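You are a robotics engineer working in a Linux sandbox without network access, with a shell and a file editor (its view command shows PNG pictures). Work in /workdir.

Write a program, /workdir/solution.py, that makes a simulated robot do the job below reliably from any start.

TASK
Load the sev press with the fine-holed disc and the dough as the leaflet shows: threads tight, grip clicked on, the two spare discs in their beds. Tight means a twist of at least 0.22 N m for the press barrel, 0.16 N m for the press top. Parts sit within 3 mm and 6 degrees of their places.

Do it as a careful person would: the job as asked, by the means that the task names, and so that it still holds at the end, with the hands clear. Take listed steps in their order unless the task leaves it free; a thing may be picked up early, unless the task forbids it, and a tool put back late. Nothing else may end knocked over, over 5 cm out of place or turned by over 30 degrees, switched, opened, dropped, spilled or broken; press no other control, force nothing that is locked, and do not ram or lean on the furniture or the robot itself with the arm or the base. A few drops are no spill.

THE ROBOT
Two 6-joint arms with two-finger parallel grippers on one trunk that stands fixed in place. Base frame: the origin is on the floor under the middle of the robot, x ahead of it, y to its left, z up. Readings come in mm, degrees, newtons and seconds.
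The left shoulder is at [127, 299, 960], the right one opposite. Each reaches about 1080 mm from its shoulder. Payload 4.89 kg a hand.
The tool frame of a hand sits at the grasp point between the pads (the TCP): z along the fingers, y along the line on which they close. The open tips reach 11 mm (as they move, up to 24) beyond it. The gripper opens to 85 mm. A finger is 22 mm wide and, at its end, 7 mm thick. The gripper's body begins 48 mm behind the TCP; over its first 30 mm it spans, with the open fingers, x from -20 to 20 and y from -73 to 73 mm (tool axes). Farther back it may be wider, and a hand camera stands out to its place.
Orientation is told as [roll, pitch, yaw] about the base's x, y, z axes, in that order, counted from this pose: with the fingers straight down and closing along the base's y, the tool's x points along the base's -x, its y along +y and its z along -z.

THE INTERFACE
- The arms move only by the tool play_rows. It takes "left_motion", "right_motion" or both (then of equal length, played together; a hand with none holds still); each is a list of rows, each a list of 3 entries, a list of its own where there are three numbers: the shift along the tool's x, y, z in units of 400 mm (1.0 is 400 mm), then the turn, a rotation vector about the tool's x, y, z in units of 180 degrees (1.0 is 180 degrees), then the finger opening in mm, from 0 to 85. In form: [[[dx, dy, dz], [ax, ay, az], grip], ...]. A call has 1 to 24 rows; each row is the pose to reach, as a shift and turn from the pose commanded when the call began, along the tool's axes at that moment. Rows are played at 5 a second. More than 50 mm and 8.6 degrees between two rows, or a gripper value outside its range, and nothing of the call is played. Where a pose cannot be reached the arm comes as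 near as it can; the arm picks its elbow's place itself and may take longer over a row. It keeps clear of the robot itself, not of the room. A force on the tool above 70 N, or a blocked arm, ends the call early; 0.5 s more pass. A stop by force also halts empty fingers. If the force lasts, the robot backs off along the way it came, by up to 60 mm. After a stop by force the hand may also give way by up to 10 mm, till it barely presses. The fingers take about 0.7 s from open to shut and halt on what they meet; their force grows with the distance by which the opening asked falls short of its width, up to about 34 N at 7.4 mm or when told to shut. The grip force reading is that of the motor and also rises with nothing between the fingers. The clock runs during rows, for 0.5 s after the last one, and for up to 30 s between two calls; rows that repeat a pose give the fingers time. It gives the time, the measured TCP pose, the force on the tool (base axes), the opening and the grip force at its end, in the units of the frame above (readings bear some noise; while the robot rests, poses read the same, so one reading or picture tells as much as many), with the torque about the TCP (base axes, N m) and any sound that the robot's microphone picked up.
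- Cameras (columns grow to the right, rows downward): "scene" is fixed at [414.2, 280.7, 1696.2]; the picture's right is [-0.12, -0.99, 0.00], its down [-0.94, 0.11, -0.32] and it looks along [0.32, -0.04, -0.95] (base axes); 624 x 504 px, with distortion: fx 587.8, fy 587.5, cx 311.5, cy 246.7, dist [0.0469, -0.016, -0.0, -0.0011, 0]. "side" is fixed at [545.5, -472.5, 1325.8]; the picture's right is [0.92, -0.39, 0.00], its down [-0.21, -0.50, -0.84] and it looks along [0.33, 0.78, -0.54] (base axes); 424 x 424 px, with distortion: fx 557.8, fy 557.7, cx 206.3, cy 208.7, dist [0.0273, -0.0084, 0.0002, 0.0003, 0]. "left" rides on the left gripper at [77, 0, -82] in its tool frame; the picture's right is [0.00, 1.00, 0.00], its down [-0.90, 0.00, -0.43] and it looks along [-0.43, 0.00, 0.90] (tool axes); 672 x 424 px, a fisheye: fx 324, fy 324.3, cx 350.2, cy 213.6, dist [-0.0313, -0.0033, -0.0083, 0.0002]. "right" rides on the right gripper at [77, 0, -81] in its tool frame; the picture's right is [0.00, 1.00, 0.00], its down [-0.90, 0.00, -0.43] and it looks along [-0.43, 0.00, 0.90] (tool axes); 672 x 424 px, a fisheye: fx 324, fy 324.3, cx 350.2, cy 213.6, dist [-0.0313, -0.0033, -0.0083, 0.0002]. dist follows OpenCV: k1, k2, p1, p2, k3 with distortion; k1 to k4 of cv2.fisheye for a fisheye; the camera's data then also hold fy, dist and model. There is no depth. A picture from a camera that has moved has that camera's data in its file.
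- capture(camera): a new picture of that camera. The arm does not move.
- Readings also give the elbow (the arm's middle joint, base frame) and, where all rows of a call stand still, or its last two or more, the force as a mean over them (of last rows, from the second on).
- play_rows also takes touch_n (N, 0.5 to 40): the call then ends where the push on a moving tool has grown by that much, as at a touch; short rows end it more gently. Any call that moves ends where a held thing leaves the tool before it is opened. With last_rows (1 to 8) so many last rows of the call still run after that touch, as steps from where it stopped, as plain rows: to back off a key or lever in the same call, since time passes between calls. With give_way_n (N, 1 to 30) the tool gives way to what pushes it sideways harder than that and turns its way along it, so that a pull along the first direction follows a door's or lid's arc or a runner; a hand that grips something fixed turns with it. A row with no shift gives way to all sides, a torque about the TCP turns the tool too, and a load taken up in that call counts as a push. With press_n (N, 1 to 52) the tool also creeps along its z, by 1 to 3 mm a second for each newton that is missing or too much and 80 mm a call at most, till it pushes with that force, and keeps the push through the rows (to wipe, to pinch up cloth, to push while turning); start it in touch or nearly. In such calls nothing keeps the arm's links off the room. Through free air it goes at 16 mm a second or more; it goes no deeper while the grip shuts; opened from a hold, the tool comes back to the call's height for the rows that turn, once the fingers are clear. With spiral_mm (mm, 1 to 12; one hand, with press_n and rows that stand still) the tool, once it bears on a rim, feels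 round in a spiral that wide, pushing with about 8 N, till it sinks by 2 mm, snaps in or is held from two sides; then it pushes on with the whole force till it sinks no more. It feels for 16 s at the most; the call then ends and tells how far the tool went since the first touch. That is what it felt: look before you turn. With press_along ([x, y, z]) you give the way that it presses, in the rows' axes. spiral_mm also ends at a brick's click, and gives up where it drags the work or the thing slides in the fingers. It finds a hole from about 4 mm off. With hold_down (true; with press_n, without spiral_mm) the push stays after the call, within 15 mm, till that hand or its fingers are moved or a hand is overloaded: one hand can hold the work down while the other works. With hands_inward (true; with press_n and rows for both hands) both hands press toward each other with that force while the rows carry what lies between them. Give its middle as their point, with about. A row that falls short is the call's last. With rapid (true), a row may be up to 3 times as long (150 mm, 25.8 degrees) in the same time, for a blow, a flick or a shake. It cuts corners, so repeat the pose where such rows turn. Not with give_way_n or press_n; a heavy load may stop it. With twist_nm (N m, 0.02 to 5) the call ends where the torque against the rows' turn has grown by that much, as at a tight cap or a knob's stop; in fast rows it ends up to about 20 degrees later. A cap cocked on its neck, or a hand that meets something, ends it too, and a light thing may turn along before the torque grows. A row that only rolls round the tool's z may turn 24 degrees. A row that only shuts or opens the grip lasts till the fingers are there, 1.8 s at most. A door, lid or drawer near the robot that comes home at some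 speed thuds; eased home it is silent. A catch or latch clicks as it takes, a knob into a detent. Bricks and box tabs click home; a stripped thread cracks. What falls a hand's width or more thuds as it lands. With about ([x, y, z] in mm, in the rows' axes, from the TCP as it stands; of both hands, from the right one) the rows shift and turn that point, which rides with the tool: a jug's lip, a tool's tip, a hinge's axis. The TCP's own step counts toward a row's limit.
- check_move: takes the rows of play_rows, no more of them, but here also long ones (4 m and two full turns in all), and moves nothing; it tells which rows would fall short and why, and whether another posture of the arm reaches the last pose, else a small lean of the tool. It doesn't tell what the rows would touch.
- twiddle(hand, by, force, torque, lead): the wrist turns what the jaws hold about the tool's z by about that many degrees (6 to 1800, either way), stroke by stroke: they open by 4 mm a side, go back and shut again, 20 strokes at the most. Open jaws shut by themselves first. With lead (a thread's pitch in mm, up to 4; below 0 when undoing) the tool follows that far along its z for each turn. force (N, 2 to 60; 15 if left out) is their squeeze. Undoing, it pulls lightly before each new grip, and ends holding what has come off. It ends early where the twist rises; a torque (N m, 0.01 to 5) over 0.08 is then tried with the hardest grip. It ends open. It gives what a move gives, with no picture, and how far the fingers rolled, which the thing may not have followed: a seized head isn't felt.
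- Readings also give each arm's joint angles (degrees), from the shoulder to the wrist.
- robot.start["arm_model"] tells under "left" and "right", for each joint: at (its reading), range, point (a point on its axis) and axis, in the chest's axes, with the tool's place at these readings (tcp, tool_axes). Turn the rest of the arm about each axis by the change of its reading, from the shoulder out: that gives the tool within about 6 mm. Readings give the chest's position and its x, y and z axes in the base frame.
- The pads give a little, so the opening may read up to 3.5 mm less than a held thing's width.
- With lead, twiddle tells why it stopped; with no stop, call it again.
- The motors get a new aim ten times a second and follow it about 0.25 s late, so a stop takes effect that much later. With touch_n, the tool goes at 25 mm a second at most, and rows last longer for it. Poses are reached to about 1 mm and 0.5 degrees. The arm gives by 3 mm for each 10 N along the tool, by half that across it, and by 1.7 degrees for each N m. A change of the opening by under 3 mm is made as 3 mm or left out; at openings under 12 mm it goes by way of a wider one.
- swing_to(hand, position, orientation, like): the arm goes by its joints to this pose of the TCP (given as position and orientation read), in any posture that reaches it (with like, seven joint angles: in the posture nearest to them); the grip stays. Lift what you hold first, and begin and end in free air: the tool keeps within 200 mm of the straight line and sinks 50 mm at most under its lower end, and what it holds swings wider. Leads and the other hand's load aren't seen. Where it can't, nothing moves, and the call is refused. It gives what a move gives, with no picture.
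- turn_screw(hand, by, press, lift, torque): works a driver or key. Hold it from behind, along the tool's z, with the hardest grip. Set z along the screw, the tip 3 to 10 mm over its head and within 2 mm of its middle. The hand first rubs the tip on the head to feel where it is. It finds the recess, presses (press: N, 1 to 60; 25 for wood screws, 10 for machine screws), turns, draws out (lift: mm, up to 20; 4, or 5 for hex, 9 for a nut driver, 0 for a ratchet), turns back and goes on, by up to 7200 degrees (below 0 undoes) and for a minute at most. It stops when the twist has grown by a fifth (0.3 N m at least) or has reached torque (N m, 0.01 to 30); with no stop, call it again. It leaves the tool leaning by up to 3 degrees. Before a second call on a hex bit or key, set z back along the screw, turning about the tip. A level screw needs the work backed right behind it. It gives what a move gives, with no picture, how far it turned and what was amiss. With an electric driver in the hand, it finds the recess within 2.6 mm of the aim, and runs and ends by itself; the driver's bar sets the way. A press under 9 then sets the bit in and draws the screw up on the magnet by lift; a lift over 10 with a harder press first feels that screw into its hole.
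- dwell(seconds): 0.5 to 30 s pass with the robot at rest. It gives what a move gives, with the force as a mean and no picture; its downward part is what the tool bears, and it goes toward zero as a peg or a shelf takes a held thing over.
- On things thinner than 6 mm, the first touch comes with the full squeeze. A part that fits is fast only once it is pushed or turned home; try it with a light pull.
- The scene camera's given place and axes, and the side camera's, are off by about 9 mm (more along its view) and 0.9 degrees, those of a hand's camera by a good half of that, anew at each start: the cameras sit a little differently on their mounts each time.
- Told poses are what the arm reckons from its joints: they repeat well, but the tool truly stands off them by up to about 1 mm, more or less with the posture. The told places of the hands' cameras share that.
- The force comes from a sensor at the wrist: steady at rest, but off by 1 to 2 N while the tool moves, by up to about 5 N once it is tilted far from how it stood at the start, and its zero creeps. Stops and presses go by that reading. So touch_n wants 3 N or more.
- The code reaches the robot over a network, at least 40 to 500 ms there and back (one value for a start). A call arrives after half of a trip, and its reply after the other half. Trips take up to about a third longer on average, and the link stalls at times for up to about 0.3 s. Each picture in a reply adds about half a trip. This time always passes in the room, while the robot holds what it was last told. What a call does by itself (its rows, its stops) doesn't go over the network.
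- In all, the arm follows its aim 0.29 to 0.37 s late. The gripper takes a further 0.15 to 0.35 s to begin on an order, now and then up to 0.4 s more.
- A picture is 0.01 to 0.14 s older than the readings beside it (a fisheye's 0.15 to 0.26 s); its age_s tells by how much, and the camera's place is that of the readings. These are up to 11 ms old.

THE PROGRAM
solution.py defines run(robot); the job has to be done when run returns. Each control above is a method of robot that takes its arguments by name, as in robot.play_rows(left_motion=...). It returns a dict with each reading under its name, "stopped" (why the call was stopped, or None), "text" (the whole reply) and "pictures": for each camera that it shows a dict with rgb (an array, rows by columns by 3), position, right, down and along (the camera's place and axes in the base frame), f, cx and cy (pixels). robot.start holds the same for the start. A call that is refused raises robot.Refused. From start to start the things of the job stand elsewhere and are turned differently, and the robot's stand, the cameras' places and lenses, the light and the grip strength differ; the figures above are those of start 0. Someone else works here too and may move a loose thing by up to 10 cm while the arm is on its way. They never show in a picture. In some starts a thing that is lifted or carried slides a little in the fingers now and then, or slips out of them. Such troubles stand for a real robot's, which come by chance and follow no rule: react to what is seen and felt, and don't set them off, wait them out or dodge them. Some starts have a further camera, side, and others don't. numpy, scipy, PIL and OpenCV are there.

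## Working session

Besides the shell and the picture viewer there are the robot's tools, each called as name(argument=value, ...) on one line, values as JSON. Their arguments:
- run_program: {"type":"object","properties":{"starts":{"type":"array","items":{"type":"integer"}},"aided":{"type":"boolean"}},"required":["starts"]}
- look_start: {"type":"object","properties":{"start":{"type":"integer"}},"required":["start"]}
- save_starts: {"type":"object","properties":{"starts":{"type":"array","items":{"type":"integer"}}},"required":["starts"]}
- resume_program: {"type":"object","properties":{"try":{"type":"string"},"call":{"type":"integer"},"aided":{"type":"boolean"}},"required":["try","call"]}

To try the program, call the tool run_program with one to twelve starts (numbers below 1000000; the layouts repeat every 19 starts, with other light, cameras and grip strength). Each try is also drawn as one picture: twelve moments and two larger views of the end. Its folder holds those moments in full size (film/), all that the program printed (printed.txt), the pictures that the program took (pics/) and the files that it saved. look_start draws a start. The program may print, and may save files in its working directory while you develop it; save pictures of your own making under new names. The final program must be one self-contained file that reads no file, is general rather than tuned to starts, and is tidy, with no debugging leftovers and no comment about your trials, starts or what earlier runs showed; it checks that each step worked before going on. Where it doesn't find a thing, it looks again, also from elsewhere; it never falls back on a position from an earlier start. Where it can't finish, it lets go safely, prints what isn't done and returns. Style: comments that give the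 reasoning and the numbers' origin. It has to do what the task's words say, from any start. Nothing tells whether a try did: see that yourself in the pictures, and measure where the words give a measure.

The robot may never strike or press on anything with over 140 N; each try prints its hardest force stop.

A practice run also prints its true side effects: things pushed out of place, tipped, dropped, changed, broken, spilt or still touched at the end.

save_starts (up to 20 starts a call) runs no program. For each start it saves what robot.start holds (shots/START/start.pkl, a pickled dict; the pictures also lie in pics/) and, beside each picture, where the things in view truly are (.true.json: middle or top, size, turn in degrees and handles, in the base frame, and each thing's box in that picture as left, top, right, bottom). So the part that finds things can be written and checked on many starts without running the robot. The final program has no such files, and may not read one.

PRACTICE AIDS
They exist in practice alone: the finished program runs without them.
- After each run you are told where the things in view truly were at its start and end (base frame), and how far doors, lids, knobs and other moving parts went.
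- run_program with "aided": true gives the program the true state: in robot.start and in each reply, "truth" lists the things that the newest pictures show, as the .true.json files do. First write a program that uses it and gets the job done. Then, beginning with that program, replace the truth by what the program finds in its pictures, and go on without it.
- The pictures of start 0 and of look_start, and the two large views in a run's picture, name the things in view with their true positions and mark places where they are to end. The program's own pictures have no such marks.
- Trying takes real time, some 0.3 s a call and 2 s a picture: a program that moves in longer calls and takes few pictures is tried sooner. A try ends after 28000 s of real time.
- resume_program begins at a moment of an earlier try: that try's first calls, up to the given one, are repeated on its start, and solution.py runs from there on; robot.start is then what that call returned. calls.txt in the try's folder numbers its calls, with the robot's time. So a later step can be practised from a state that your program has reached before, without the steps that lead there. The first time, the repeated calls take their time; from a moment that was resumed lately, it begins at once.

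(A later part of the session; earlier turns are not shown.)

```bash
cd /workdir && cat src/a_*.py src/b_*.py src/c_*.py
```

```text
"""Loads the sev press as its leaflet shows.

The left hand calibrates its camera on the stand, finds every part by fitting the part's shape to the
edges in its pictures, and looks again before each grasp and after each step. The right hand only
holds the plunger's rod while the grip is clicked on.
Lengths are in mm, angles in degrees, forces in N, all in the base frame unless said otherwise.
"""
import contextlib
import copy
import functools
import itertools
from collections import namedtuple

import cv2
import numpy as np
from scipy import ndimage
from scipy.optimize import least_squares
from scipy.spatial import cKDTree
from scipy.spatial.transform import Rotation


class Trouble(Exception):
    """A step did not go as planned."""


class NoRoom(Trouble):
    """No grasp is free and within reach."""

    def __init__(self, part):
        super().__init__(f"there is no room to take the {part.name}")
        self.part = part


class StandMoved(Trouble):
    """The stand has to be found again."""


# ---------------------------------------------------------------- poses

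UP = np.array([0.0, 0.0, 1.0])


def vec(*values):
    return np.array(values, float)


def norm(v):
    return np.linalg.norm(v, axis=-1)


def unit(v):
    return v / (norm(v)[..., None] + 1e-12)


def turn(rotvec):
    return Rotation.from_rotvec(rotvec, degrees=True).as_matrix()


def turn_between(a, b):
    """The rotation vector, in the axes a, that takes a to b."""
    return Rotation.from_matrix(a.T @ b).as_rotvec(degrees=True)


def wrap(angle, period=360.0):
    return (angle + period / 2) % period - period / 2


class Pose(namedtuple("Pose", "p R")):
    """A place and its axes (the columns of R)."""

    def of(self, points):
        return np.asarray(points, float) @ self.R.T + self.p

    def into(self, points):
        return (np.asarray(points, float) - self.p) @ self.R

    def __matmul__(self, other):
        return Pose(self.of(other.p), self.R @ other.R)

    def inverse(self):
        return Pose(-self.p @ self.R, self.R.T)

    def shifted(self, shift):
        return Pose(self.p + shift, self.R)

    def raised(self, height):
        return self.shifted(height * UP)

    def at_height(self, z):
        return self.raised(z - self.p[2])

    def spun(self, angle):
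        return Pose(self.p, turn(angle * UP) @ self.R)

    @property
    def yaw(self):
        return np.degrees(np.arctan2(-self.R[0, 1], self.R[1, 1]))

    @property
    def tilt(self):
        return np.degrees(np.arccos(np.clip(self.R[2, 2], -1, 1)))

    @property
    def heading(self):
        """The way that the z axis leans."""
        return np.degrees(np.arctan2(self.R[1, 2], self.R[0, 2]))

    @property
    def tipping(self):
        """The least turn that takes the vertical to the line of the z axis."""
        return turn(wrap(self.tilt, 180) * unit(np.cross(UP, self.R[:, 2])))


def upright(p, yaw=0.0):
    return Pose(np.array(p, float), turn(yaw * UP))


def line(a, b, step, sweep=8.0):
    """Poses from a to b, at most `step` mm and `sweep` degrees apart. Yaw goes the way that the wrist
    can: never through 180."""
    lean_a, lean_b = a.spun(-a.yaw).R, b.spun(-b.yaw).R
    lean, yaw = turn_between(lean_a, lean_b), b.yaw - a.yaw
    count = int(max(norm(b.p - a.p) / step, np.hypot(norm(lean), yaw) / sweep)) + 1
    return [Pose(a.p + t * (b.p - a.p), lean_a @ turn(t * lean)).spun(a.yaw + t * yaw)
            for t in np.linspace(0, 1, count + 1)]


FINGERS_DOWN = np.diag([-1.0, 1.0, -1.0])


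def tool_axes(yaw, lean=0.0):
    """Fingers down; with a positive lean they point away from the camera's side of the hand."""
    return turn(yaw * UP) @ turn(vec(0, -lean, 0)) @ FINGERS_DOWN


def tip_reach(opening):
    """How far the tips stand beyond the TCP: they swing on 57 mm links, from 11 (open) to 24."""
    return np.sqrt(57.1 ** 2 - (opening / 2 - 4.9) ** 2) - 32.5


def hand_boxes(opening):
    """Fingers, links and body of the gripper as (low corner, high corner) in the tool's axes."""
    half, tip = opening / 2, tip_reach(opening)
    one_side = [((-11, half, tip - 16), (11, half + 9, tip)),
                ((-11, half, tip - 38), (11, half + 16, tip - 16)),
                ((-20, half + 2, tip - 62), (20, half + 32, tip - 36)),
                ((-20, 0, -85), (20, 73, tip - 62))]
    other_side = [((a[0], -b[1], a[2]), (b[0], -a[1], b[2])) for a, b in one_side]
    return np.array(one_side + other_side + [((-38, -42, -150), (38, 42, -68))], float)


def corners(boxes):
    return np.array([list(itertools.product(*box.T)) for box in boxes])


def gap_to(boxes, points):
    low, high = boxes.transpose(1, 0, 2)
    return norm(points[:, None] - np.clip(points[:, None], low, high)).min(initial=np.inf)


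def tips_height(tool, opening):
    return tool.of(corners(hand_boxes(opening)))[..., 2].min()


# ---------------------------------------------------------------- the parts' shapes

def circle(radius, z, x=0.0, y=0.0, corners=48):
    a = np.arange(corners) * 2 * np.pi / corners
    return np.c_[x + radius * np.cos(a), y + radius * np.sin(a), np.full(corners, float(z))]


def hexagon(across_flats, z, x=0.0):
    return circle(across_flats / np.sqrt(3), z, x, corners=6)


def lathe(*profile):
    """A convex round solid from (radius, height) pairs."""
    return np.vstack([circle(radius, z) for radius, z in profile])


def slab(length, width, heights, corner):
    return np.vstack([circle(corner, z, i * (length / 2 - corner), j * (width / 2 - corner), 16)
                      for z in heights for i in (-1, 1) for j in (-1, 1)])


def on_leaflet(across, up):
    """Points of the leaflet's face, which leans back by 35 degrees from its foot."""
    return np.array([(a, u, 0.0) for a in across for u in up]) @ turn(vec(55, 0, 0)).T + 2 * UP


# A part's origin is the middle of its underside. It is a union of convex solids, whose outline
# shows in a picture, with recesses whose edges show too; these open upwards (1) or downwards (-1).
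# A turn by `period` about its axis leaves it the same; that is 0 if it is round. Sizes are the kit's own.
Recess = namedtuple("Recess", "rim depth opens", defaults=(0.0, 1))
Part = namedtuple("Part", "name solids recesses period", defaults=((), 0))

TABLE_HEIGHT = 740.0  # nominal; it is measured along with the camera's mount
STAND_LENGTH, STAND_WIDTH, STAND_HEIGHT, POCKET_DEPTH, BED_DEPTH = 214.0, 96.0, 28.0, 7.0, 4.0
POCKET_X, BED_X = -62.0, {"star": 6.0, "slotted": 68.0}
DISC_HEIGHT = 2.4
BOARD_WIDTH, BOARD_HEIGHT, POST_RADIUS, POST_HEIGHT = 46.0, 10.0, 16.5, 20.0  # the discs come on a board's posts
RING_HEIGHT, LIP_HEIGHT = 18.4, 3.4
BARREL_HEIGHT, DOUGH_HEIGHT, PLUNGER_HEIGHT, TOP_HEIGHT, GRIP_HEIGHT = 105.0, 60.0, 110.0, 26.0, 38.0

STAND = Part("stand", [slab(STAND_LENGTH, STAND_WIDTH, (0, STAND_HEIGHT), 8)],
             [Recess(hexagon(58.7, STAND_HEIGHT - 0.4, POCKET_X), POCKET_DEPTH - 1.4)]
             + [Recess(circle(25.9, STAND_HEIGHT - 0.4, x), BED_DEPTH - 0.6) for x in BED_X.values()], 360)
DISCS = {kind: Part(f"{kind} disc", [circle(24.6, DISC_HEIGHT)], (), period)
         for kind, period in (("star", 60), ("slotted", 180), ("fine-holed", 0))}
RING = Part("ring", [np.vstack([hexagon(57, 0), hexagon(57, 9)]), lathe((28.3, 9), (28.3, RING_HEIGHT))],
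            [Recess(circle(20, LIP_HEIGHT), LIP_HEIGHT)], 60)
BARREL = Part("barrel", [lathe((24.7, 0), (24.7, BARREL_HEIGHT))],
              [Recess(circle(22.3, 0), opens=-1), Recess(circle(22.3, BARREL_HEIGHT))])
DOUGH = Part("dough", [lathe((17, 0), (19.5, 4.5), (20.3, 30), (19.5, 57.5), (15.5, DOUGH_HEIGHT))])
SQUEEZED_DOUGH = DOUGH._replace(solids=[DOUGH.solids[0] * (1, 0.92, 1)])
PLUNGER = Part("plunger", [lathe((21.5, 0), (21.5, 6)), lathe((6, 6), (6, 108), (4.5, PLUNGER_HEIGHT))])
TOP = Part("top", [lathe((28.8, 0), (28.8, 12), (27.8, 15)), lathe((11, 13), (11, TOP_HEIGHT))],
           [Recess(circle(26.2, -0.5), opens=-1), Recess(circle(7.7, 11), opens=-1),
            Recess(circle(6.8, TOP_HEIGHT - 0.5))])
GRIP = Part("grip", [lathe((13.7, 0), (13.7, 14)),
                     lathe((13.7, 14), (21, 21), (21, 29), (18, 34), (12, 37), (4, GRIP_HEIGHT))])
# The leaflet is as white as the table, so it is found by the dark plan in its lower right corner.
LEAFLET = Part("leaflet", [on_leaflet((-70, 70), (15, 76))], (), 360)
LEAFLET_FACE = on_leaflet(np.arange(-340, 85, 12), np.arange(0, 325, 12))


def body(part):
    return np.vstack(part.solids)


def above(part, height):
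    """What shows of a part that is sunk in a seat up to this height."""
    return part._replace(solids=[np.maximum(solid, (-np.inf, -np.inf, height))
                                 for solid in part.solids if solid[:, 2].max() > height])


# ---------------------------------------------------------------- pictures and shape fitting

def sample(image, pixels, how=cv2.INTER_LINEAR):
    pixels = pixels.astype(np.float32)
    return cv2.remap(image, pixels[..., 0], pixels[..., 1], how)


class View:
    """One picture with its camera. `mount` corrects the told pose: a shift and a turn in the camera's
    axes, then a shift in the base's. A camera's pictures share it, so a calibration reaches them all."""

    def __init__(self, picture, mount):
        axes = np.array([picture["right"], picture["down"], picture["along"]], float).T
        self.told = Pose(vec(*picture["position"]), Rotation.from_matrix(axes).as_matrix())
        self.mount = mount
        self.focal = vec(picture["f"], picture.get("fy", picture["f"]))
        self.centre = vec(picture["cx"], picture["cy"])
        self.dist = np.array(picture.get("dist", np.zeros(5)), float)
        self.fisheye = picture.get("model") == "fisheye"
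        self.rgb = cv2.GaussianBlur(np.asarray(picture["rgb"], np.float32), (0, 0), 0.7)
        self.usable = np.zeros(self.rgb.shape[:2], np.float32)
        self.usable[4:-4, 4:-4] = 1
        if self.fisheye:  # the lens's image circle ends about 60 degrees off its axis
            rows, columns = np.indices(self.usable.shape)
            self.usable[np.hypot(columns - self.centre[0], rows - self.centre[1]) > self.focal[0]] = 0
        # Every part is redder than it is blue, measured against the white table: the picture's bright pixels.
        colours = self.rgb[self.usable > 0]
        ranked = colours[np.argsort(colours.sum(1))]
        red, green, blue = np.moveaxis(self.rgb / np.median(ranked[len(ranked) * 6 // 10:], 0), -1, 0)
        self.warmth = (red - blue) / (red + 0.1)
        self.redness, self.yellowness = (red - green) / (red + 0.1), (green - blue) / (green + 0.1)

    def contrast(self):
        """The steepest relative change of colour near each pixel."""
        return ndimage.maximum_filter(edge_strength(np.log(self.rgb + 20)), 7)

    @property
    def camera(self):
        return self.told.shifted(self.mount[6:]) @ Pose(self.mount[:3], turn(self.mount[3:6]))

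    def project(self, points):
        x, y, z = np.moveaxis(self.camera.into(points), -1, 0)
        k = self.dist
        if self.fisheye:
            r = np.hypot(x, y) + 1e-9
            t = np.minimum(np.arctan2(r, z), 1.4)
            scale = t * np.polyval([k[3], k[2], k[1], k[0], 1], t * t) / r
            u, v = x * scale, y * scale
        else:
            x, y = np.clip(x / z, -1.2, 1.2), np.clip(y / z, -1.2, 1.2)
            r2 = x * x + y * y
            scale = np.polyval([k[4], k[1], k[0], 1], r2)
            u = x * scale + 2 * k[2] * x * y + k[3] * (r2 + 2 * x * x)
            v = y * scale + k[2] * (r2 + 2 * y * y) + 2 * k[3] * x * y
        return np.stack([u, v], -1) * self.focal + self.centre

    def hide(self, solid, margin=5):
        """Ignore the pixels that a convex solid covers."""
        hull = cv2.convexHull(np.round(self.project(solid)).astype(np.int32))
        cv2.fillConvexPoly(self.usable, hull, 0)
        cv2.polylines(self.usable, [hull], True, 0, 2 * margin)

    def outline(self, part, pose, spacing=2.5):
        """Points of the part's visible edges, `spacing` pixels apart, and their outward normals
        in the picture."""
        eye = self.camera.p
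        ahead = unit(pose.p - eye)
        across = unit(np.cross(self.camera.R[:, 1], ahead))
        pinhole = Pose(eye, np.c_[across, np.cross(ahead, across), ahead])

        def flat(points):  # a pinhole view, in which straight edges stay straight
            q = pinhole.into(points)
            return q[:, :2] / q[:, 2:] * self.focal[0]

        def trace(loop):
            loop = np.vstack([loop, loop[:1]])
            length = np.r_[0, np.cumsum(norm(np.diff(flat(loop), axis=0)))]
            marks = np.arange(spacing / 2, length[-1] - 0.1, spacing)
            return [np.stack([np.interp(marks + d, length, c) for c in loop.T], 1) for d in (0, 0.1)]

        solids = [pose.of(solid) for solid in part.solids]
        loops = [s[cv2.convexHull(flat(s).astype(np.float32), returnPoints=False)[:, 0]] for s in solids]
        pairs = []
        for loop in loops:
            points, onward = trace(loop)
            for other in (flat(o).astype(np.float32) for o in loops if o is not loop):
                shows = np.array([cv2.pointPolygonTest(other, tuple(q), True) < -0.5 for q in flat(points)], bool)
                points, onward = points[shows], onward[shows]
            pairs.append((points, onward))
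        for rim, depth, opens in part.recesses:
            if (pose.into(eye)[2] - rim[0, 2]) * opens < 0:  # away from the camera
                continue
            # Where the recess's wall faces the camera, the clear edge is the one at the wall's foot.
            points, onward = trace(pose.of(rim))
            faces = np.sum(np.cross(pose.R[:, 2], onward - points) * (eye - points), 1) > 0
            sink = np.outer(faces, depth * pose.R[:, 2])
            pairs.append((points - sink, onward - sink))
        points, onward = (np.vstack(column) for column in zip(*pairs))
        along = unit(self.project(onward) - self.project(points))
        return points, np.c_[along[:, 1], -along[:, 0]]

    def nearest_edges(self, pixels, normals, reach):
        """Along each normal, the offset of the strongest colour step within reach, and its height."""
        offsets = np.arange(-reach - 0.75, reach + 0.76, 0.25)
        profile = sample(self.rgb, pixels[:, None] + offsets[:, None] * normals[:, None], cv2.INTER_CUBIC)
        step = norm(profile[:, 4:] - profile[:, :-4])
        before, here, after = step[:, :-2], step[:, 1:-1], step[:, 2:]
        peaks = here * ((here >= before) & (here > after))
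        best = np.argmax(peaks * np.exp(-0.5 * (offsets[3:-3] / reach) ** 2), 1)
        a, b, c, height = (x[np.arange(len(best)), best] for x in (before, here, after, peaks))
        return offsets[3:-3][best] + 0.125 * np.clip((c - a) / (2 * b - a - c + 1e-6), -1, 1), height


# Which of a pose's six freedoms (shift x, y, z, turn x, y, z) a fit may use.
SLIDE, SLIDE_SPIN, SHIFT, SHIFT_SPIN = (np.eye(6)[axes] for axes in ([0, 1], [0, 1, 5], [0, 1, 2], [0, 1, 2, 5]))


def fit(views, part, pose, freedoms, reaches=(5, 3, 2, 2), calibrate=False, least_shown=0.0):
    """Moves the pose, and with `calibrate` the camera's mount, till the part's edges lie on the
    pictures' edges. Gives the pose and the share of visible edge points that match within a pixel.
    Of all the points, the share `least_shown` counts as visible in any case."""
    count, match = len(freedoms), 0.0
    for reach in reaches:
        slopes, misses, visible, total = [], [], 0, 0
        for view in views:
            points, normals = view.outline(part, pose)
            pixels = view.project(points)
            miss, height = view.nearest_edges(pixels, normals, reach)
            shows = sample(view.usable, pixels[None])[0] > 0.99
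            visible, total = visible + shows.sum(), total + len(shows)
            keep = shows & (height > 5)  # grey levels per pixel: above the cameras' grain
            slope = np.stack([np.sum((view.project(points + 0.1 * e) - pixels) * normals, 1) * 10
                              for e in np.eye(3)], 1)
            columns = np.c_[slope, np.radians(np.cross(points - pose.p, slope))] @ freedoms.T
            if calibrate:
                eye, axes = view.camera
                columns = np.c_[columns, -slope @ axes, -np.radians(np.cross(points - eye, slope)) @ axes]
            slopes.append(columns[keep])
            misses.append(miss[keep])
        slopes, misses = np.vstack(slopes), np.concatenate(misses)
        if len(misses) < 10:
            return pose, 0.0
        step = np.zeros(slopes.shape[1])
        for scale in np.geomspace(reach, max(0.5, reach / 5), 6):  # ever harder on stray edges
            weighted = slopes.T / (1 + ((misses - slopes @ step) / scale) ** 2)
            step = np.linalg.solve(weighted @ slopes + 0.05 * np.eye(len(step)), weighted @ misses)
        change = step[:count] @ freedoms
        pose = Pose(pose.p + change[:3], turn(change[3:]) @ pose.R)
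        if calibrate:
            views[0].mount[:6] += step[count:]
        match = np.sum(np.abs(misses - slopes @ step) < 1) / max(visible, least_shown * total)
    return pose, match


def search(views, part, poses, radius, pitch=1.5, ways=np.eye(3)[:2]):
    """The poses, each shifted along these ways by up to `radius`: first the one whose edges match best,
    then the best elsewhere, and so on."""
    steps = np.arange(-(radius // pitch), radius // pitch + 1) * pitch
    shifts = np.array([s for s in itertools.product(steps, repeat=len(ways)) if norm(s) <= radius]) @ ways
    scores = np.zeros((len(poses), len(shifts)))
    for view, (index, pose) in itertools.product(views, enumerate(poses)):
        half = max(1.2, 0.7 * pitch * view.focal[0] / norm(pose.p - view.camera.p))
        points, normals = view.outline(part, pose, max(5, 2 * half))
        pixels = view.project(points + shifts[:, None])
        step = norm(sample(view.rgb, pixels + half * normals) - sample(view.rgb, pixels - half * normals))
        # Steps count up to 40 grey levels, so that a whole outline beats a piece of a stark one.
        scores[index] += np.where(sample(view.usable, pixels) > 0.99, np.minimum(step, 40), 15).mean(1)
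    while scores.any():
        index, shift = np.unravel_index(scores.argmax(), scores.shape)
        yield poses[index].shifted(shifts[shift])
        scores[:, norm(shifts - shifts[shift]) < 15] = 0


def disc_pattern(kind):
    """The edges of a disc's openings, drawn at 4 pixels a mm round the picture's middle."""
    if kind == "star":
        shapes = [circle(1, 0, corners=12)[:, :2] * np.tile([5.0, 11.5], 6)[:, None]]
    elif kind == "slotted":
        shapes = [vec((-x, y - 1.2), (x, y - 1.2), (x, y + 1.2), (-x, y + 1.2))
                  for x, y in ((12, -10), (16, 0), (12, 10))]
    else:
        shapes = [circle(0.9, 0, x, y, 8)[:, :2]
                  for n in range(5) for x, y, _ in circle(4.5 * n, 0, corners=max(1, 6 * n))]
    drawing = np.zeros((169, 169), np.uint8)
    cv2.fillPoly(drawing, [np.round((s * 4 + 84) * 16).astype(np.int32) for s in shapes], 255, cv2.LINE_AA, 4)
    return edge_strength(cv2.GaussianBlur(drawing.astype(np.float32), (0, 0), 1.5))


def edge_strength(image):
    squares = sum(cv2.Sobel(image, cv2.CV_32F, *order) ** 2 for order in ((1, 0), (0, 1)))
    return np.sqrt(np.atleast_3d(squares).sum(2)) / 8


def read_disc(view, pose):
    """Which disc lies at the pose: the part, its pose turned like its pattern, and the likeness."""
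    x, y = np.meshgrid(*[np.arange(-84, 85) / 4] * 2)
    pixels = view.project(pose.of(np.stack([x, y, np.full_like(x, DISC_HEIGHT - 0.5)], -1)))
    inside = (np.hypot(x, y) < 20.5) & (sample(view.usable, pixels) > 0.99)
    if inside.sum() < 5000:  # a quarter of the face
        return None, pose, 0.0
    seen = np.sqrt(edge_strength(sample(view.rgb, pixels))[inside])
    guesses = []
    for kind, disc in DISCS.items():
        pattern, period = np.sqrt(disc_pattern(kind)), disc.period or 60
        for angle in range(-period // 2, period // 2):
            turned = cv2.warpAffine(pattern, cv2.getRotationMatrix2D((84, 84), -angle, 1), (169, 169))
            guesses.append((np.corrcoef(seen, turned[inside])[0, 1], kind, angle))
    likeness, kind, angle = max(guesses)
    return DISCS[kind], pose @ upright((0, 0, 0), angle), likeness
```

```bash
cd /workdir && cat src/d_*.py src/e_*.py
```

```text
# ---------------------------------------------------------------- finding things on the table

CELL = 2.0
GRID = np.stack(np.meshgrid(np.arange(520, 1200, CELL), np.arange(-220, 700, CELL), 0.0, indexing="ij"), -1)[:, :, 0]
# A part on its side has its axis this far from upright; plunger and grip rest on ends of unlike size.
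LYING_TILT = {"barrel": 90.0, "dough": 90.0, "plunger": 98.6, "grip": 71.0}
ENDS_ALIKE = ("barrel", "dough")
LEAST_MATCH = 0.62  # a part matches about 0.9 of its edges, another thing's outline about half


def is_disc(part):
    return part.name.endswith("disc")


def is_lying(part, pose):
    """Whether the part is on its side. The flat ones only ever lean on something."""
    return 45 < pose.tilt < 135 and not is_disc(part) and part is not RING


def faintness(part, pose):
    """How much less than usual the part may match: a lying plunger's steel rod mirrors the table."""
    return 0.15 * (part is PLUNGER and is_lying(part, pose))


def middle(part, pose):
    points = body(part)
    return pose.of((points.min(0) + points.max(0)) / 2)


def end_for_end(part, pose):
    """A part whose ends look alike, described with the other end as its underside."""
    return pose @ Pose(body(part)[:, 2].max() * UP, turn(vec(180, 0, 0)))


def spun_in_place(part, pose, angle):
    return pose.spun(angle).shifted(middle(part, pose) - middle(part, pose.spun(angle)))


def set_on(part, axes, z):
    """The part's pose with these axes and its lowest point at height z."""
    return Pose((z - (body(part) @ axes[2]).min() + DISC_HEIGHT * is_disc(part)) * UP, axes)  # a disc is its upper face


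def resting(part, z, tilt=0.0):
    """The part at rest on a top at height z, in all its turns, 10 degrees apart."""
    period = part.period if tilt % 180 == 0 else 180 if part.name in ENDS_ALIKE else 360
    pose = set_on(part, turn(vec(0, tilt, 0)), z) if tilt else upright(z * UP)
    return [pose.spun(yaw) for yaw in range(0, period or 1, 10)]


def table_map(views, z, measure, levels, values):
    """For each cell of the grid at height z, the mean over the views of a value given to that measure."""
    seen, total = 0.1, 0.0
    for view in views:
        pixels = view.project(GRID + z * UP)
        usable = sample(view.usable, pixels)
        total = total + usable * np.interp(sample(getattr(view, measure), pixels), levels, values)
        seen = seen + usable
    return total / seen


def likely_places(views, part, poses, count):
    """Places where the part's footprint, in one of the poses, is coloured and a band round it isn't."""
    widest = max(part.solids, key=lambda solid: np.ptp(solid[:, 0]))
    # The table's warmth stays under 0.06. Wood has 0.15 (in a glare) to 0.4, brass up to 0.7; that
    # step sets the discs off from their board. Squaring quells what only some views put in a cell.
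    wood = 0.75 if is_disc(part) else 1.0
    z = poses[0].of(widest)[:, 2].mean()
    coloured = table_map(views, z, "warmth", (0.06, 0.16, 0.4, 0.6), (0, wood, wood, 1)) ** 2
    scores = []
    for pose in poses:
        cells = (pose.of(body(part)) - middle(part, pose))[:, 1::-1] / CELL
        half = int(np.abs(cells).max()) + 8
        inside = np.zeros((2 * half + 1,) * 2, np.float32)
        cv2.fillConvexPoly(inside, cv2.convexHull(np.round(cells + half).astype(np.int32)), 1)
        band = cv2.dilate(inside, cv2.getStructuringElement(cv2.MORPH_ELLIPSE, (11, 11))) - inside
        if part is RING:  # the table shows through it
            cv2.circle(inside, (half, half), int(20 / CELL), 0, -1)
        scores.append(cv2.filter2D(coloured, -1, inside / inside.sum() - band / band.sum()))
    best, which = np.max(scores, 0), np.argmax(scores, 0)
    for _ in range(count):
        cell = np.unravel_index(best.argmax(), best.shape)
        if best[cell] < 0.05:
            return
        best[norm(GRID - GRID[cell]) < 25] = 0
        pose = poses[which[cell]]
        pose = pose.shifted((GRID[cell] - middle(part, pose)) * (1, 1, 0))
        yield pose
        if len(poses) == 36:  # a footprint hardly tells one end from the other
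            yield spun_in_place(part, pose, 180)


def locate(views, part, pose, radius=9.0):
    """The part's pose near a guess, at the same height, and how well its edges match there."""
    turns = is_lying(part, pose) or part.period and not is_disc(part)
    guesses = [spun_in_place(part, pose, angle) for angle in ((-6, -3, 0, 3, 6) if turns else (0,))]
    return fit(views, part, next(search(views, part, guesses, radius)), SLIDE_SPIN if turns else SLIDE, (3, 2, 2))


def stray_spots(views, part, table):
    """The middles of the things of the part's colour on which the views agree, largest first. The woods'
    yellowness stays under 0.3; brass has 0.4 to 0.6, the dough a little less. The grip has a redness
    of 0.3 to 0.4, the light wood 0.2."""
    cells = GRID[::2, ::2, None] + np.outer(table + np.arange(0, 160, 4), UP)
    votes = 0.0
    for view in views:
        pixels = view.project(cells.reshape(len(cells), -1, 3))
        colour = sample(view.redness + 0.13 if part is GRIP else view.yellowness, pixels)
        votes = votes + sample(view.usable, pixels) * np.interp(colour, (0.25, 0.4), (-2, 1))
    labels, count = ndimage.label(ndimage.binary_dilation(votes.reshape(cells.shape[:3]) > 1.3))
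    blobs = sorted((cells[labels == n + 1] for n in range(count)), key=len, reverse=True)
    return [blob.mean(0) for blob in blobs if 25 < np.ptp(blob[:, :2], axis=0).max() < 140]


def fallen_poses(views, part, spot, levels):
    """(match, pose), best first, for a part that has come to rest near the spot, however it lies, with
    its lowest point at one of these heights. A long part topples farther and needs finer angles."""
    size, found = np.ptp(body(part), axis=0).max(), []
    step, radius, pitch = (10, 77, 5.5) if size > 100 else (15, 50, 4.0)
    for tilt in range(0, 76 if is_disc(part) else 91 if part.name in ENDS_ALIKE else 181, step):
        yaws = np.linspace(0, 360, int(330 / step * np.sin(np.radians(tilt))) + 1, endpoint=False)
        axes = [turn(yaw * UP) @ turn(vec(0, tilt, 0)) @ turn(spin * UP)
                for yaw in yaws for spin in ((0, 20, 40) if part is RING else (0,))]
        poses = [set_on(part, R, z) for R in axes for z in levels]
        poses = [pose.shifted((spot - middle(part, pose)) * (1, 1, 0)) for pose in poses]
        guesses = itertools.islice(search(views, part, poses, radius, pitch), 4)
        found += [fit(views, part, guess, np.eye(6), (8, 5, 3, 2, 2), least_shown=0.5)[::-1] for guess in guesses]
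    found = sorted(found, key=lambda candidate: -candidate[0])[:10]
    found = [settled(views, part, *candidate, levels) for candidate in found]
    return sorted(found, key=lambda candidate: -candidate[0])


def settled(views, part, match, pose, levels):
    """Of a freely fitted pose and the nearest one that stands or lies plainly at one of the levels, the
    better one with its match. Three more freedoms raise any match by about 0.1, which is taken off."""
    if part.name in ENDS_ALIKE and pose.tilt > 90:
        pose = end_for_end(part, pose)
    if is_lying(part, pose):
        pose = Pose(pose.p, turn(pose.heading * UP) @ turn(vec(0, pose.tilt, 0)))
    tilt = min((0, 180, LYING_TILT.get(part.name, 90)), key=lambda tilt: abs(tilt - pose.tilt))
    axes = turn((pose.heading if tilt % 180 else pose.yaw) * UP) @ turn(vec(0, tilt, 0))
    plain = min((set_on(part, axes, z) for z in levels), key=lambda plain: abs(plain.p[2] - pose.p[2]))
    plain = locate(views, part, plain.shifted(pose.p * (1, 1, 0)))[0]
    plain, plain_match = fit(views, part, plain, SLIDE_SPIN, (2, 2), least_shown=0.5)
    return (plain_match, plain) if plain_match > match - 0.1 else (match - 0.1, pose)


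def slid_to(view, part, tool, in_hand):
    """A held part's pose in the tool's axes, after it may have slid along the pads or turned on them."""
    ways, pads, believed = tool.R.T, vec(0, 0, 10), tool @ in_hand
    shifts = np.c_[ways, np.zeros((3, 3))]
    guesses = [tool @ Pose(pads, turn(vec(0, angle, 0))) @ in_hand.shifted(-pads) for angle in range(-12, 13, 2)]
    near, near_match = fit([view], part, believed, shifts, (3, 2, 2))
    seen, match = fit([view], part, next(search([view], part, guesses, 10, 1.0, ways[[0, 2]])),
                      np.vstack([shifts, np.r_[0, 0, 0, ways[1]]]), (3, 2, 2))
    if match < near_match + 0.1:
        seen, match = near, near_match
    # One view errs by up to 2.5 mm along its rays, so only a change across them counts.
    old, new = believed.of(body(part)), seen.of(body(part))
    across = norm(np.cross(new - old, unit(old - view.camera.p))).max()
    return tool.inverse() @ seen if match > 0.7 and across > 1.6 else in_hand


def find_stand(views):
    """The stand's rough pose. The camera need not be calibrated, so each view judges it alone."""
    guesses = []
    for guess in likely_places(views, STAND, resting(STAND, TABLE_HEIGHT), 4):
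        pose, _ = locate(views, STAND, guess)
        guesses.append((sorted(fit([view], STAND, pose, SHIFT_SPIN)[1] for view in views)[-2], pose))
    match, pose = max(guesses, key=lambda guess: guess[0], default=(0, None))
    if match < 0.8:  # turned end for end, it still matches 0.7
        raise Trouble("the stand is not to be seen")
    return pose


def calibrate_roughly(views, stand):
    """Finds the stand in each view alone, and then the one pose and camera mount that explain them all."""
    marks, seen = STAND.solids[0][::16], []
    for view in views:
        alone, match = fit([view], STAND, locate([view], STAND, stand, 30)[0], np.eye(6))
        if match > 0.7:
            seen.append((view, view.project(alone.of(marks))))
    if len(seen) < 4:
        raise Trouble("too few views show the stand")

    def misses(guess):
        views[0].mount[:6] = guess[4:]
        pose = stand.shifted(guess[:3]).spun(guess[3])
        return np.r_[np.ravel([view.project(pose.of(marks)) - pixels for view, pixels in seen]), guess[4:] / 10]

    best = least_squares(misses, np.zeros(10), loss="soft_l1").x
    views[0].mount[:6] = best[4:]
    return fit(views, STAND, stand.shifted(best[:3]).spun(best[3]), SHIFT_SPIN, calibrate=True)


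def sightings(views, part, z, tilt=0.0):
    """(match, part, pose) for each place where the part seems to rest on a top at height z."""
    for guess in likely_places(views, part, resting(part, z, tilt), 14):
        pose, match = locate(views, part, guess, 22 if part is LEAFLET else 9)  # a slope's footprint is vague
        if match > LEAST_MATCH:
            yield match, part, pose


def disc_sightings(views, z):
    """From afar the fine holes hardly show, so a disc without a clear star or slots is the fine one."""
    for match, disc, pose in sightings(views, DISCS["fine-holed"], z):
        read, turned, likeness = max((read_disc(view, pose) for view in views), key=lambda guess: guess[2])
        yield (match, read, turned) if likeness > 0.42 else (match, disc, pose)


# ---------------------------------------------------------------- the hand

CAMERA_PLACE = vec(76.9, 0, -81.4)  # in the tool's axes


class Hand:
    """One arm. Rows count from the pose last commanded, the aim. A free move ends some 0.3 mm off it,
    by chance, so the aim is reckoned on and only nudged by the readings. After a stop, or where the
    two disagree, it is taken from the reading."""

    def __init__(self, robot, side):
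        self.robot, self.side = robot, side
        self.mount, self.frame_offsets = np.zeros(9), []
        self.opening, self.snapped = 85.0, False
        self.read(robot.start)

    def read(self, reply, aim=None):
        def value(name):
            return np.array(reply[f"{self.side}_{name}"], float)

        axes = Rotation.from_euler("xyz", value("orientation"), degrees=True).as_matrix() @ FINGERS_DOWN
        self.pose = self.aim = Pose(value("position"), axes)
        self.force, self.torque = value("ft_force"), value("wrist_torque")
        self.width, self.squeeze = float(value("grip_width")), float(value("grip_force"))
        self.stopped = reply.get("stopped")
        self.snapped |= any(sound in str(reply.get("heard")) for sound in ("snap", "click"))
        if aim and not self.stopped:
            shift, twist = self.pose.p - aim.p, turn_between(aim.R, axes)
            if norm(shift) < 1.4 and norm(twist) < 0.8:
                self.aim = Pose(aim.p + 0.15 * shift, aim.R @ turn(0.15 * twist))

    def rows(self, poses):
        return [[(self.aim.into(pose.p) / 400).tolist(), (turn_between(self.aim.R, pose.R) / 180).tolist(),
                 float(self.opening)] for pose in poses]

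    def play(self, poses, **options):
        """Plays the poses as rows. Gives the reason if that was stopped."""
        for first in range(0, len(poses), 24):
            batch = poses[first:first + 24]
            self.read(self.robot.play_rows(**{f"{self.side}_motion": self.rows(batch)}, **options), batch[-1])
            if self.stopped:
                break
        return self.stopped

    def move(self, target, step=20.0, sweep=8.0, **options):
        return self.play(line(self.aim, target, step, sweep)[1:], **options)

    def settle(self, target, point=(0, 0, 0), within=0.7):
        """Goes to the pose, and does so anew till this point of the tool ends near enough to its place."""
        self.move(target, step=6)
        for _ in range(5):
            if norm((target.of(point) - self.pose.of(point))[:2]) < within:
                break
            self.play([target.shifted(vec(0, 0.8, 1.5))] * 2 + [target])

    def lower_to(self, z, force=3.0, step=1.0):
        """Goes straight down, gently. Tells whether the hand met something."""
        return bool(self.move(self.aim.at_height(z), step=step, touch_n=force))

    def push_to(self, z, force):
        """Pushes down to that height, with no more than this force. The arm gives, so it takes a few goes."""
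        for _ in range(5):
            if self.pose.p[2] > z:
                self.lower_to(z - 1, force, step=3)
        self.lift(np.clip(self.force[2] / 2, 0, 8))

    def lift(self, height, step=5.0):
        return self.move(self.aim.raised(height), step=step)

    def open_to(self, opening):
        self.opening = float(np.clip(opening, 0, 85))
        self.play([self.aim] * 2)

    def ease_shut(self, opening):
        """Closes on something soft, to about a mm under this opening. Jaws that stall a mm short of their
        order press on with 20 N; so the order starts lower and rises ahead of them, and its last steps
        are too small to be made. The hand sways a little, else the first row would wait for the jaws."""
        rows = self.rows([self.aim.spun(1).raised(0.5), self.aim] * 3)
        for row, order in zip(rows, np.linspace(opening - 2.6, opening, 6)):
            row[2] = self.opening = float(order)
        self.read(self.robot.play_rows(**{f"{self.side}_motion": rows}), self.aim)

    def mean_squeeze(self):
        """A single reading errs by 0.35 N."""
        squeezes = []
        for _ in range(5):
            self.play([self.aim])
            squeezes.append(self.squeeze)
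        return np.mean(squeezes)

    def look(self):
        """A picture from the hand's camera, with the fingers blanked out. The camera's told place and
        the tool's differ by a steady mm or so; that is taken out, so that sight and motion agree."""
        self.play([self.aim])  # a picture is up to 0.26 s older than its pose: come to rest first
        picture = self.robot.capture(camera=self.side)["pictures"][self.side]
        self.frame_offsets.append(self.pose.of(CAMERA_PLACE) - picture["position"])
        self.mount[6:] = np.mean(self.frame_offsets, 0)
        view = View(picture, self.mount)
        for box in corners(hand_boxes(self.width)):
            view.hide(self.pose.of(box))
        return view
```

```bash
cd /workdir && cat src/f_*.py; cat dev/rs.py dev/build.sh dev/ed.py; ls runs/081_start91/pics | tr '\n' ' ' | cut -c1-1500; awk '$2>790 && $2<930' runs/081_start91/calls.txt | tr '\n' ';'
```

```text
# ---------------------------------------------------------------- room for the hand

SHOULDER = vec(60, 420, 960)  # of the left arm; this and the links' lengths are from its arm_model
FULL_STRETCH = 812.0  # upper arm and forearm are 817 together
CAMERA_BOX = ((20, -25, -125), (102, 25, -72))
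WRIST_RADII = vec(80, 62, 62, 62, 62)  # round the wrist's three joints, and halfway between them
FOREARM_GAP = 85.0  # at 70, the arm takes itself to be in collision and lurches into another posture


def wrist_joints(tool):
    """The middles of the left arm's three wrist joints, from the forearm out."""
    third = tool.of((0, 0, -242))
    x, y, _ = third - SHOULDER
    swing = np.arctan2(y, x) + np.arcsin(134 / max(np.hypot(x, y), 134))
    leftward = vec(-np.sin(swing), np.cos(swing), 0)
    second = third - 100 * unit(np.cross(tool.R[:, 2], leftward))
    return np.array([second + 134 * leftward, second, third])


def stretch(tool):
    return norm(wrist_joints(tool)[0] - SHOULDER)


def forearm_gap(tool):
    """From the open gripper to the axis of the first wrist joint, whose housing ends 67 mm from its middle."""
    first, second, _ = wrist_joints(tool)
    return gap_to(hand_boxes(85), tool.into(np.linspace(first, first + 67 * unit(first - second), 6)))


def within_reach(tool):
    """The pose, drawn towards the shoulder as far as the arm's length asks."""
    while stretch(tool) > FULL_STRETCH:
        tool = tool.shifted(2 * unit((SHOULDER - tool.p) * (1, 1, 0)))
    return tool


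def can_reach(point):
    """Whether the left hand gets there, leaning as far as it does for a grasp."""
    x, y, _ = point - SHOULDER
    return stretch(Pose(point, tool_axes(np.degrees(np.arctan2(y, x)), 30))) < FULL_STRETCH


def right_hand_on(point):
    """The right tool's pose for holding an upright rod there from the side, if the arm is long enough.
    Tipped down a little, the hand reaches farther, but its fingers take up more of the rod."""
    mirrored = point * (1, -1, 1)  # the arms are mirror images
    x, y, _ = mirrored - SHOULDER
    yaw = np.degrees(np.arctan2(y, x))
    for lean in (75, 70):
        axes = tool_axes(yaw, lean)
        tool = Pose(mirrored - 15 * axes[:, 2], axes)
        if stretch(tool) < FULL_STRETCH:
            return Pose(tool.p * (1, -1, 1), tool_axes(-yaw, lean))
    return None


def surface(part):
    """Points 6 to 8 mm apart on the walls of the part's solids."""
    points = []
    for solid in part.solids:
        rim = cv2.convexHull(solid[:, :2].astype(np.float32))[:, 0]
        rim = np.vstack([rim, rim[:1]])
        length = np.r_[0, np.cumsum(norm(np.diff(rim, axis=0)))]
        x, y = (np.interp(np.arange(0, length[-1], 6), length, column) for column in rim.T)
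        low, high = solid[:, 2].min(), solid[:, 2].max()
        points += [np.c_[x, y, np.full_like(x, z)] for z in np.linspace(low, high, int((high - low) / 8) + 2)]
    return np.vstack(points)


def over_stand(stand, points, margin=0.0):
    return np.all(np.abs(stand.into(points)[..., :2]) < vec(STAND_LENGTH, STAND_WIDTH) / 2 + margin, -1)


class Scene:
    """What is known to stand where."""

    def __init__(self):
        self.table = TABLE_HEIGHT
        self.poses, self.points, self.posts = {}, {}, {}
        self.edges = np.zeros((0, 3))
        self.firm_ground = []  # where things have stood; between these places is table for sure

    def note(self, part, pose):
        self.poses[part.name] = pose
        self.points[part.name] = pose.of(LEAFLET_FACE if part is LEAFLET else surface(part))

    def note_post(self, disc, top):
        """The board runs under the posts on which the discs were seen. It is noted 2 mm low, so that the
        fingertips may come down to it."""
        self.posts[disc.name] = top
        ends = max(itertools.product(self.posts.values(), repeat=2), key=lambda pair: norm(pair[0] - pair[1]))
        plank = np.linspace(*ends, 12)[:, None] + circle(BOARD_WIDTH / 2, BOARD_HEIGHT - POST_HEIGHT - 2, corners=16)
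        posts = [post + circle(POST_RADIUS, 0, corners=16) for post in self.posts.values()]
        self.points["board"] = np.vstack([*plank, *posts])

    def forget(self, part):
        self.poses.pop(part.name, None)
        self.points.pop(part.name, None)

    def shift_table(self, rise):
        self.table += rise
        self.poses = {name: pose.raised(rise) for name, pose in self.poses.items()}

    def obstacles(self, without=()):
        skipped = [part.name for part in without]
        return np.vstack([np.zeros((0, 3))] + [p for name, p in self.points.items() if name not in skipped])

    def update(self, views, parts):
        """Finds these parts anew and gives their matches. The best are taken first, and each claims its place."""
        found = []
        for part in itertools.filterfalse(is_disc, parts):
            for tilt in {0.0, LYING_TILT.get(part.name, 0.0)}:
                found += sightings(views, part, self.table, tilt)
        if any(map(is_disc, parts)):
            found += [*disc_sightings(views, self.table + POST_HEIGHT), *disc_sightings(views, self.table)]
        wanted, matches, claimed = {part.name for part in parts}, {}, []
        self.firm_ground += list(self.points["stand"][::10])
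        for match, part, pose in sorted(found, key=lambda sighting: -sighting[0]):
            place = middle(part, pose)
            free = not over_stand(self.poses["stand"], place) and all(norm((place - p)[:2]) > 35 for p, _ in claimed)
            if free and part.name in wanted - set(matches):
                matches[part.name] = match
                claimed.append((place, pose.of(body(part))))
                self.note(part, pose)
                if match > 0.75:
                    self.firm_ground += list(pose.of(body(part))[::6])
                if is_disc(part) and pose.p[2] > self.table + 1 and match > 0.75:
                    self.note_post(part, pose.p)
        self.note_others(copy.deepcopy(views), [solid for _, solid in claimed] + [self.points["stand"]])
        return matches

    def note_others(self, views, known):
        """Whatever else is strongly coloured, such as folded clothes, is taken to be 45 mm high. Pale things,
        such as a saucer, show by their edges only; nothing is set down on those."""
        def cells(height, measure, levels, values):
            return GRID[::4, ::4][table_map(views, self.table + height, measure, levels, values)[::4, ::4] > 0.8]

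        for view, solid in itertools.product(views, known):
            view.hide(solid)
        coloured = cells(25, "warmth", (-0.5, -0.4, 0.5, 0.6), (1, 0, 0, 1))
        self.points["other things"] = np.vstack([coloured + (self.table + z) * UP for z in (15, 30, 45)])
        for view, solid in itertools.product(views, known):
            view.hide(solid, margin=14)  # with its shadow
        self.edges = cells(5, "contrast", (0.025, 0.035), (0, 1))  # a bare table stays under 0.02

    def claim(self, part, pose):
        """Notes a part that was taken for some other thing."""
        self.note(part, pose)
        others = self.points["other things"]
        self.points["other things"] = others[norm((others - middle(part, pose))[:, :2]) > 75]

    def inland(self, spot):
        """How far the spot lies within what is surely table. The table stands square to the robot to
        within a few degrees, that is 20 mm over this area."""
        ground = np.array(self.firm_ground)[:, :2]
        box = corners([np.array([ground.min(0) + 20, ground.max(0) - 20])])[0]
        return cv2.pointPolygonTest(cv2.convexHull(np.vstack([ground, box]).astype(np.float32)), tuple(spot[:2]), True)

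    def free_places(self, part, poses):
        """(penalty, pose) for these resting poses at a few free spots of the table near the part."""
        here, places = middle(part, self.poses[part.name]) * (1, 1, 0), []
        others = self.obstacles([part])
        others, edges = cKDTree(others[others[:, 2] < self.table + 50, :2]), cKDTree(self.edges[:, :2])
        poses = [pose.shifted(-middle(part, pose) * (1, 1, 0)) for pose in poses]
        outlines = [pose.of(surface(part))[:, :2] for pose in poses]
        for spot in sorted(GRID[::8, ::8].reshape(-1, 3), key=lambda spot: norm(spot - here)):
            inland = self.inland(spot)
            if inland < 12 or over_stand(self.poses["stand"], spot) or len(places) > 300:
                continue
            for pose, outline in zip(poses, outlines + spot[:2]):
                if others.query(outline)[0].min() > 13 and edges.query(outline)[0].min() > 4:
                    places.append((0.05 * norm(spot - here) + 0.25 * max(0, 60 - inland), pose.shifted(spot)))
        return places

    def clearance(self, tool, opening, obstacles, load=None):
        """The gap from the hand, its wrist and its load (points in the tool's axes) to the obstacles.
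        The table counts too, but not for the fingertips."""
        bulk = np.array([CAMERA_BOX] if load is None else [CAMERA_BOX, (load.min(0), load.max(0))], float)
        near = tool.into(obstacles[norm(obstacles - tool.p) < 200])
        wrist = wrist_joints(tool)
        wrist = np.vstack([wrist, (wrist[1:] + wrist[:-1]) / 2])
        return min(gap_to(np.vstack([hand_boxes(opening), bulk]), near),
                   (norm(obstacles[::3, None] - wrist) - WRIST_RADII).min(initial=np.inf),
                   tool.of(corners(bulk))[..., 2].min() - self.table,
                   (wrist[:, 2] - WRIST_RADII).min() - self.table)

    def cost(self, tool, opening, obstacles, rise):
        """How awkward a pose is, from which the hand has to rise by so much: infinite if it won't do.
        Best is an upright, unturned hand with 25 mm of room, on an arm that is neither stretched nor
        folded and doesn't stand out to the left of the table, where a wall may be."""
        wrist, reach = wrist_joints(tool), max(stretch(tool), stretch(tool.raised(rise)))
        last_joint = np.degrees(np.arccos(np.clip(unit(wrist[1] - wrist[2]) @ tool.R[:, 0], -1, 1)))
        straight = abs(unit(wrist[0] - wrist[1]) @ tool.R[:, 2]) > 0.88  # two wrist axes nearly in line
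        if reach > FULL_STRETCH or stretch(tool) < 300 or max(last_joint, abs(tool.yaw)) > 162 or straight:
            return np.inf
        gap = self.clearance(tool, opening, obstacles)
        if gap < 1.5 or forearm_gap(tool) < FOREARM_GAP:
            return np.inf
        excess = max(0, reach - 785) + max(0, 380 - stretch(tool)) / 3 + max(0, wrist[0, 1] - 670)
        return 200 / min(gap, 25) + 0.6 * (180 - tool.tilt) + 0.03 * abs(tool.yaw) + 0.4 * excess

    def clear_over(self, tool, room, opening, load=None):
        """The pose, brought within reach and so much higher that the hand has this room."""
        while self.clearance(within_reach(tool), opening, self.obstacles(), load) < room:
            tool = tool.raised(8)
        return within_reach(tool)

    def route(self, start, goal, opening, load=None):
        """Up, across and down, at the least height that leaves 15 mm of room. A leaning hand that would
        pass too near the forearm goes across upright."""
        obstacles, stops = self.obstacles(), [start, goal]
        if min(map(forearm_gap, line(start, goal, 28))) < FOREARM_GAP - 5:
            stops[1:1] = [Pose(stop.p, tool_axes(stop.yaw)) for stop in stops]
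        way = [pose for leg in zip(stops, stops[1:]) for pose in line(*leg, 28)]
        lowest = max(start.p[2], goal.p[2])
        for z in np.arange(lowest, max(lowest, self.table + 330) + 1, 10):
            across = [within_reach(pose.at_height(z)) for pose in way]
            if all(self.clearance(pose, opening, obstacles, load) > 15 for pose in across):
                # Each corner is in twice, so that the arm doesn't cut it.
                return line(start, across[0], 20)[1:] + across + line(across[-1], goal, 20)
        raise Trouble("there is no free way for the hand")


# usage: rs.py RUN CALL STEP [experiment]: builds a solution.py that goes on from that step
import sys,pickle,os,numpy as np
run,call,step=sys.argv[1],int(sys.argv[2]),sys.argv[3]
D=[d for d in pickle.load(open(f'/workdir/runs/{run}/D.pkl','rb')) if d['n']<=call][-1]
os.system('sh /workdir/dev/build.sh dbg')
poses={k:(np.asarray(p).tolist(),np.asarray(R).tolist()) for k,(p,R) in D['poses'].items()}
stub=f'''
def resumed(robot):
    job=Job(robot); JOB[0]=job
    job.hand.mount[:]={D['mount'].tolist()}; job.hand.frame_offsets=[job.hand.mount[6:].copy()]*20
    poses={poses}
    parts={{p.name:p for p in job.loose+[STAND,LEAFLET]}}
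    for k,(p,R) in poses.items(): job.scene.note(parts[k],Pose(np.array(p),np.array(R)))
    job.scene.table=poses['stand'][0][2]
    for p in list(job.loose):
        if p.name in poses and over_stand(job.scene.poses['stand'],job.scene.poses[p.name].p): job.loose.remove(p); job.fitted.append(p)
    steps=job.steps()
    while {step!r} not in steps[0].name: steps.pop(0)
    return job,steps
def _run(robot):
    job,steps=resumed(robot)
    while steps and job.attempt(steps[0]): steps.pop(0)
    print('left',[s.name for s in steps])
'''
if len(sys.argv)>4: stub+=open(f'/workdir/dev/{sys.argv[4]}.py').read()
open('/workdir/solution.py','a').write(stub)
cd /workdir; cat src/[a-h]_*.py > solution.py; [ "$1" = dbg ] && cat dev/trace.py >> solution.py; python3 -m pyflakes solution.py 2>/dev/null; python3 -m py_compile solution.py; wc -l solution.py
def sub(path,a,b,n=1):
    path='/workdir/src/'+path+'.py' if '/' not in path else path
    s=open(path).read(); assert s.count(a)>=1,(path,a); open(path,'w').write(s.replace(a,b,n))
def between(path,a,b,new):
    path='/workdir/src/'+path+'.py' if '/' not in path else path
    s=open(path).read(); i=s.index(a); j=s.index(b,i) if b else len(s); open(path,'w').write(s[:i]+new+s[j:])
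000_left.json 000_left.png 000_right.json 000_right.png 000_scene.json 000_scene.png 000_side.json 000_side.png 005_left.json 005_left.png 009_left.json 009_left.png 012_left.json 012_left.png 016_left.json 016_left.png 020_left.json 020_left.png 024_left.json 024_left.png 028_left.json 028_left.png 032_left.json 032_left.png 036_left.json 036_left.png 040_left.json 040_left.png 051_left.json 051_left.png 062_left.json 062_left.png 076_left.json 076_left.png 104_left.json 104_left.png 108_left.json 108_left.png 118_left.json 118_left.png 129_left.json 129_left.png 139_left.json 139_left.png 142_left.json 142_left.png 152_left.json 152_left.png 156_left.json 156_left.png 160_left.json 160_left.png 164_left.json 164_left.png 167_left.json 167_left.png 170_left.json 170_left.png 174_left.json 174_left.png 177_left.json 177_left.png 180_left.json 180_left.png 184_left.json 184_left.png 192_left.json 192_left.png 199_left.json 199_left.png 202_left.json 202_left.png 206_left.json 206_left.png 215_left.json 215_left.png 224_left.json 224_left.png 233_left.json 233_left.png 242_left.json 242_left.png 249_left.json 249_left.png 252_left.json 252_left.png 255_left.json 255_left.png 265_left.json 265_left.png 272_left.json 272_left.png 278_left.json 278_left.png 287_left.json 287_left.png 292_left.json 292_left.png 300_left.json 300_left.png 303_left.json 303_left.png 306_left.json 306_left.png 309_left.json 309_left.png 312_left.json 312_left.png 316_left.json 316_left.png 319_left.js
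390 795.1 s play_rows;391 799.5 s play_rows;392 801.6 s play_rows;393 802.5 s play_rows;394 808.1 s play_rows;395 810.4 s play_rows;396 811.9 s play_rows;397 815.8 s play_rows;398 817.3 s play_rows;399 818.6 s play_rows;400 819.9 s play_rows;401 821.2 s play_rows;402 822.6 s play_rows;403 823.9 s play_rows;404 825.5 s play_rows;405 826.4 s play_rows;406 828.7 s play_rows;407 829.6 s play_rows;408 829.7 s capture;409 834.4 s play_rows;410 835.3 s play_rows;411 835.4 s capture;412 839.9 s play_rows;413 840.8 s play_rows;414 840.9 s capture;415 842.5 s play_rows;416 845.1 s play_rows;417 846.0 s play_rows;418 847.5 s play_rows;419 850.1 s play_rows;420 851.1 s play_rows;421 852.0 s play_rows;422 852.9 s play_rows;423 853.9 s play_rows;424 854.8 s play_rows;425 856.1 s play_rows;426 858.1 s play_rows;427 859.0 s play_rows;428 860.0 s play_rows;429 860.9 s play_rows;430 861.9 s play_rows;431 863.0 s play_rows;432 864.7 s play_rows;433 866.6 s play_rows;434 867.5 s play_rows;435 868.5 s play_rows;436 869.4 s play_rows;437 870.3 s play_rows;438 871.2 s play_rows;439 872.6 s play_rows;440 875.9 s play_rows;441 879.3 s play_rows;442 880.2 s play_rows;443 880.3 s capture;444 881.9 s play_rows;445 886.6 s play_rows;446 888.1 s play_rows;447 892.5 s play_rows;448 893.4 s play_rows;449 893.5 s capture;450 898.7 s play_rows;451 899.6 s play_rows;452 899.7 s capture;453 903.5 s play_rows;454 904.5 s play_rows;455 904.5 s capture;456 907.5 s play_rows;457 908.4 s play_rows;458 908.5 s capture;459 912.1 s play_rows;460 913.0 s play_rows;461 913.1 s capture;462 920.3 s play_rows;463 921.2 s play_rows;464 921.5 s capture;465 925.1 s play_rows;466 926.0 s play_rows;467 926.1 s capture;
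```

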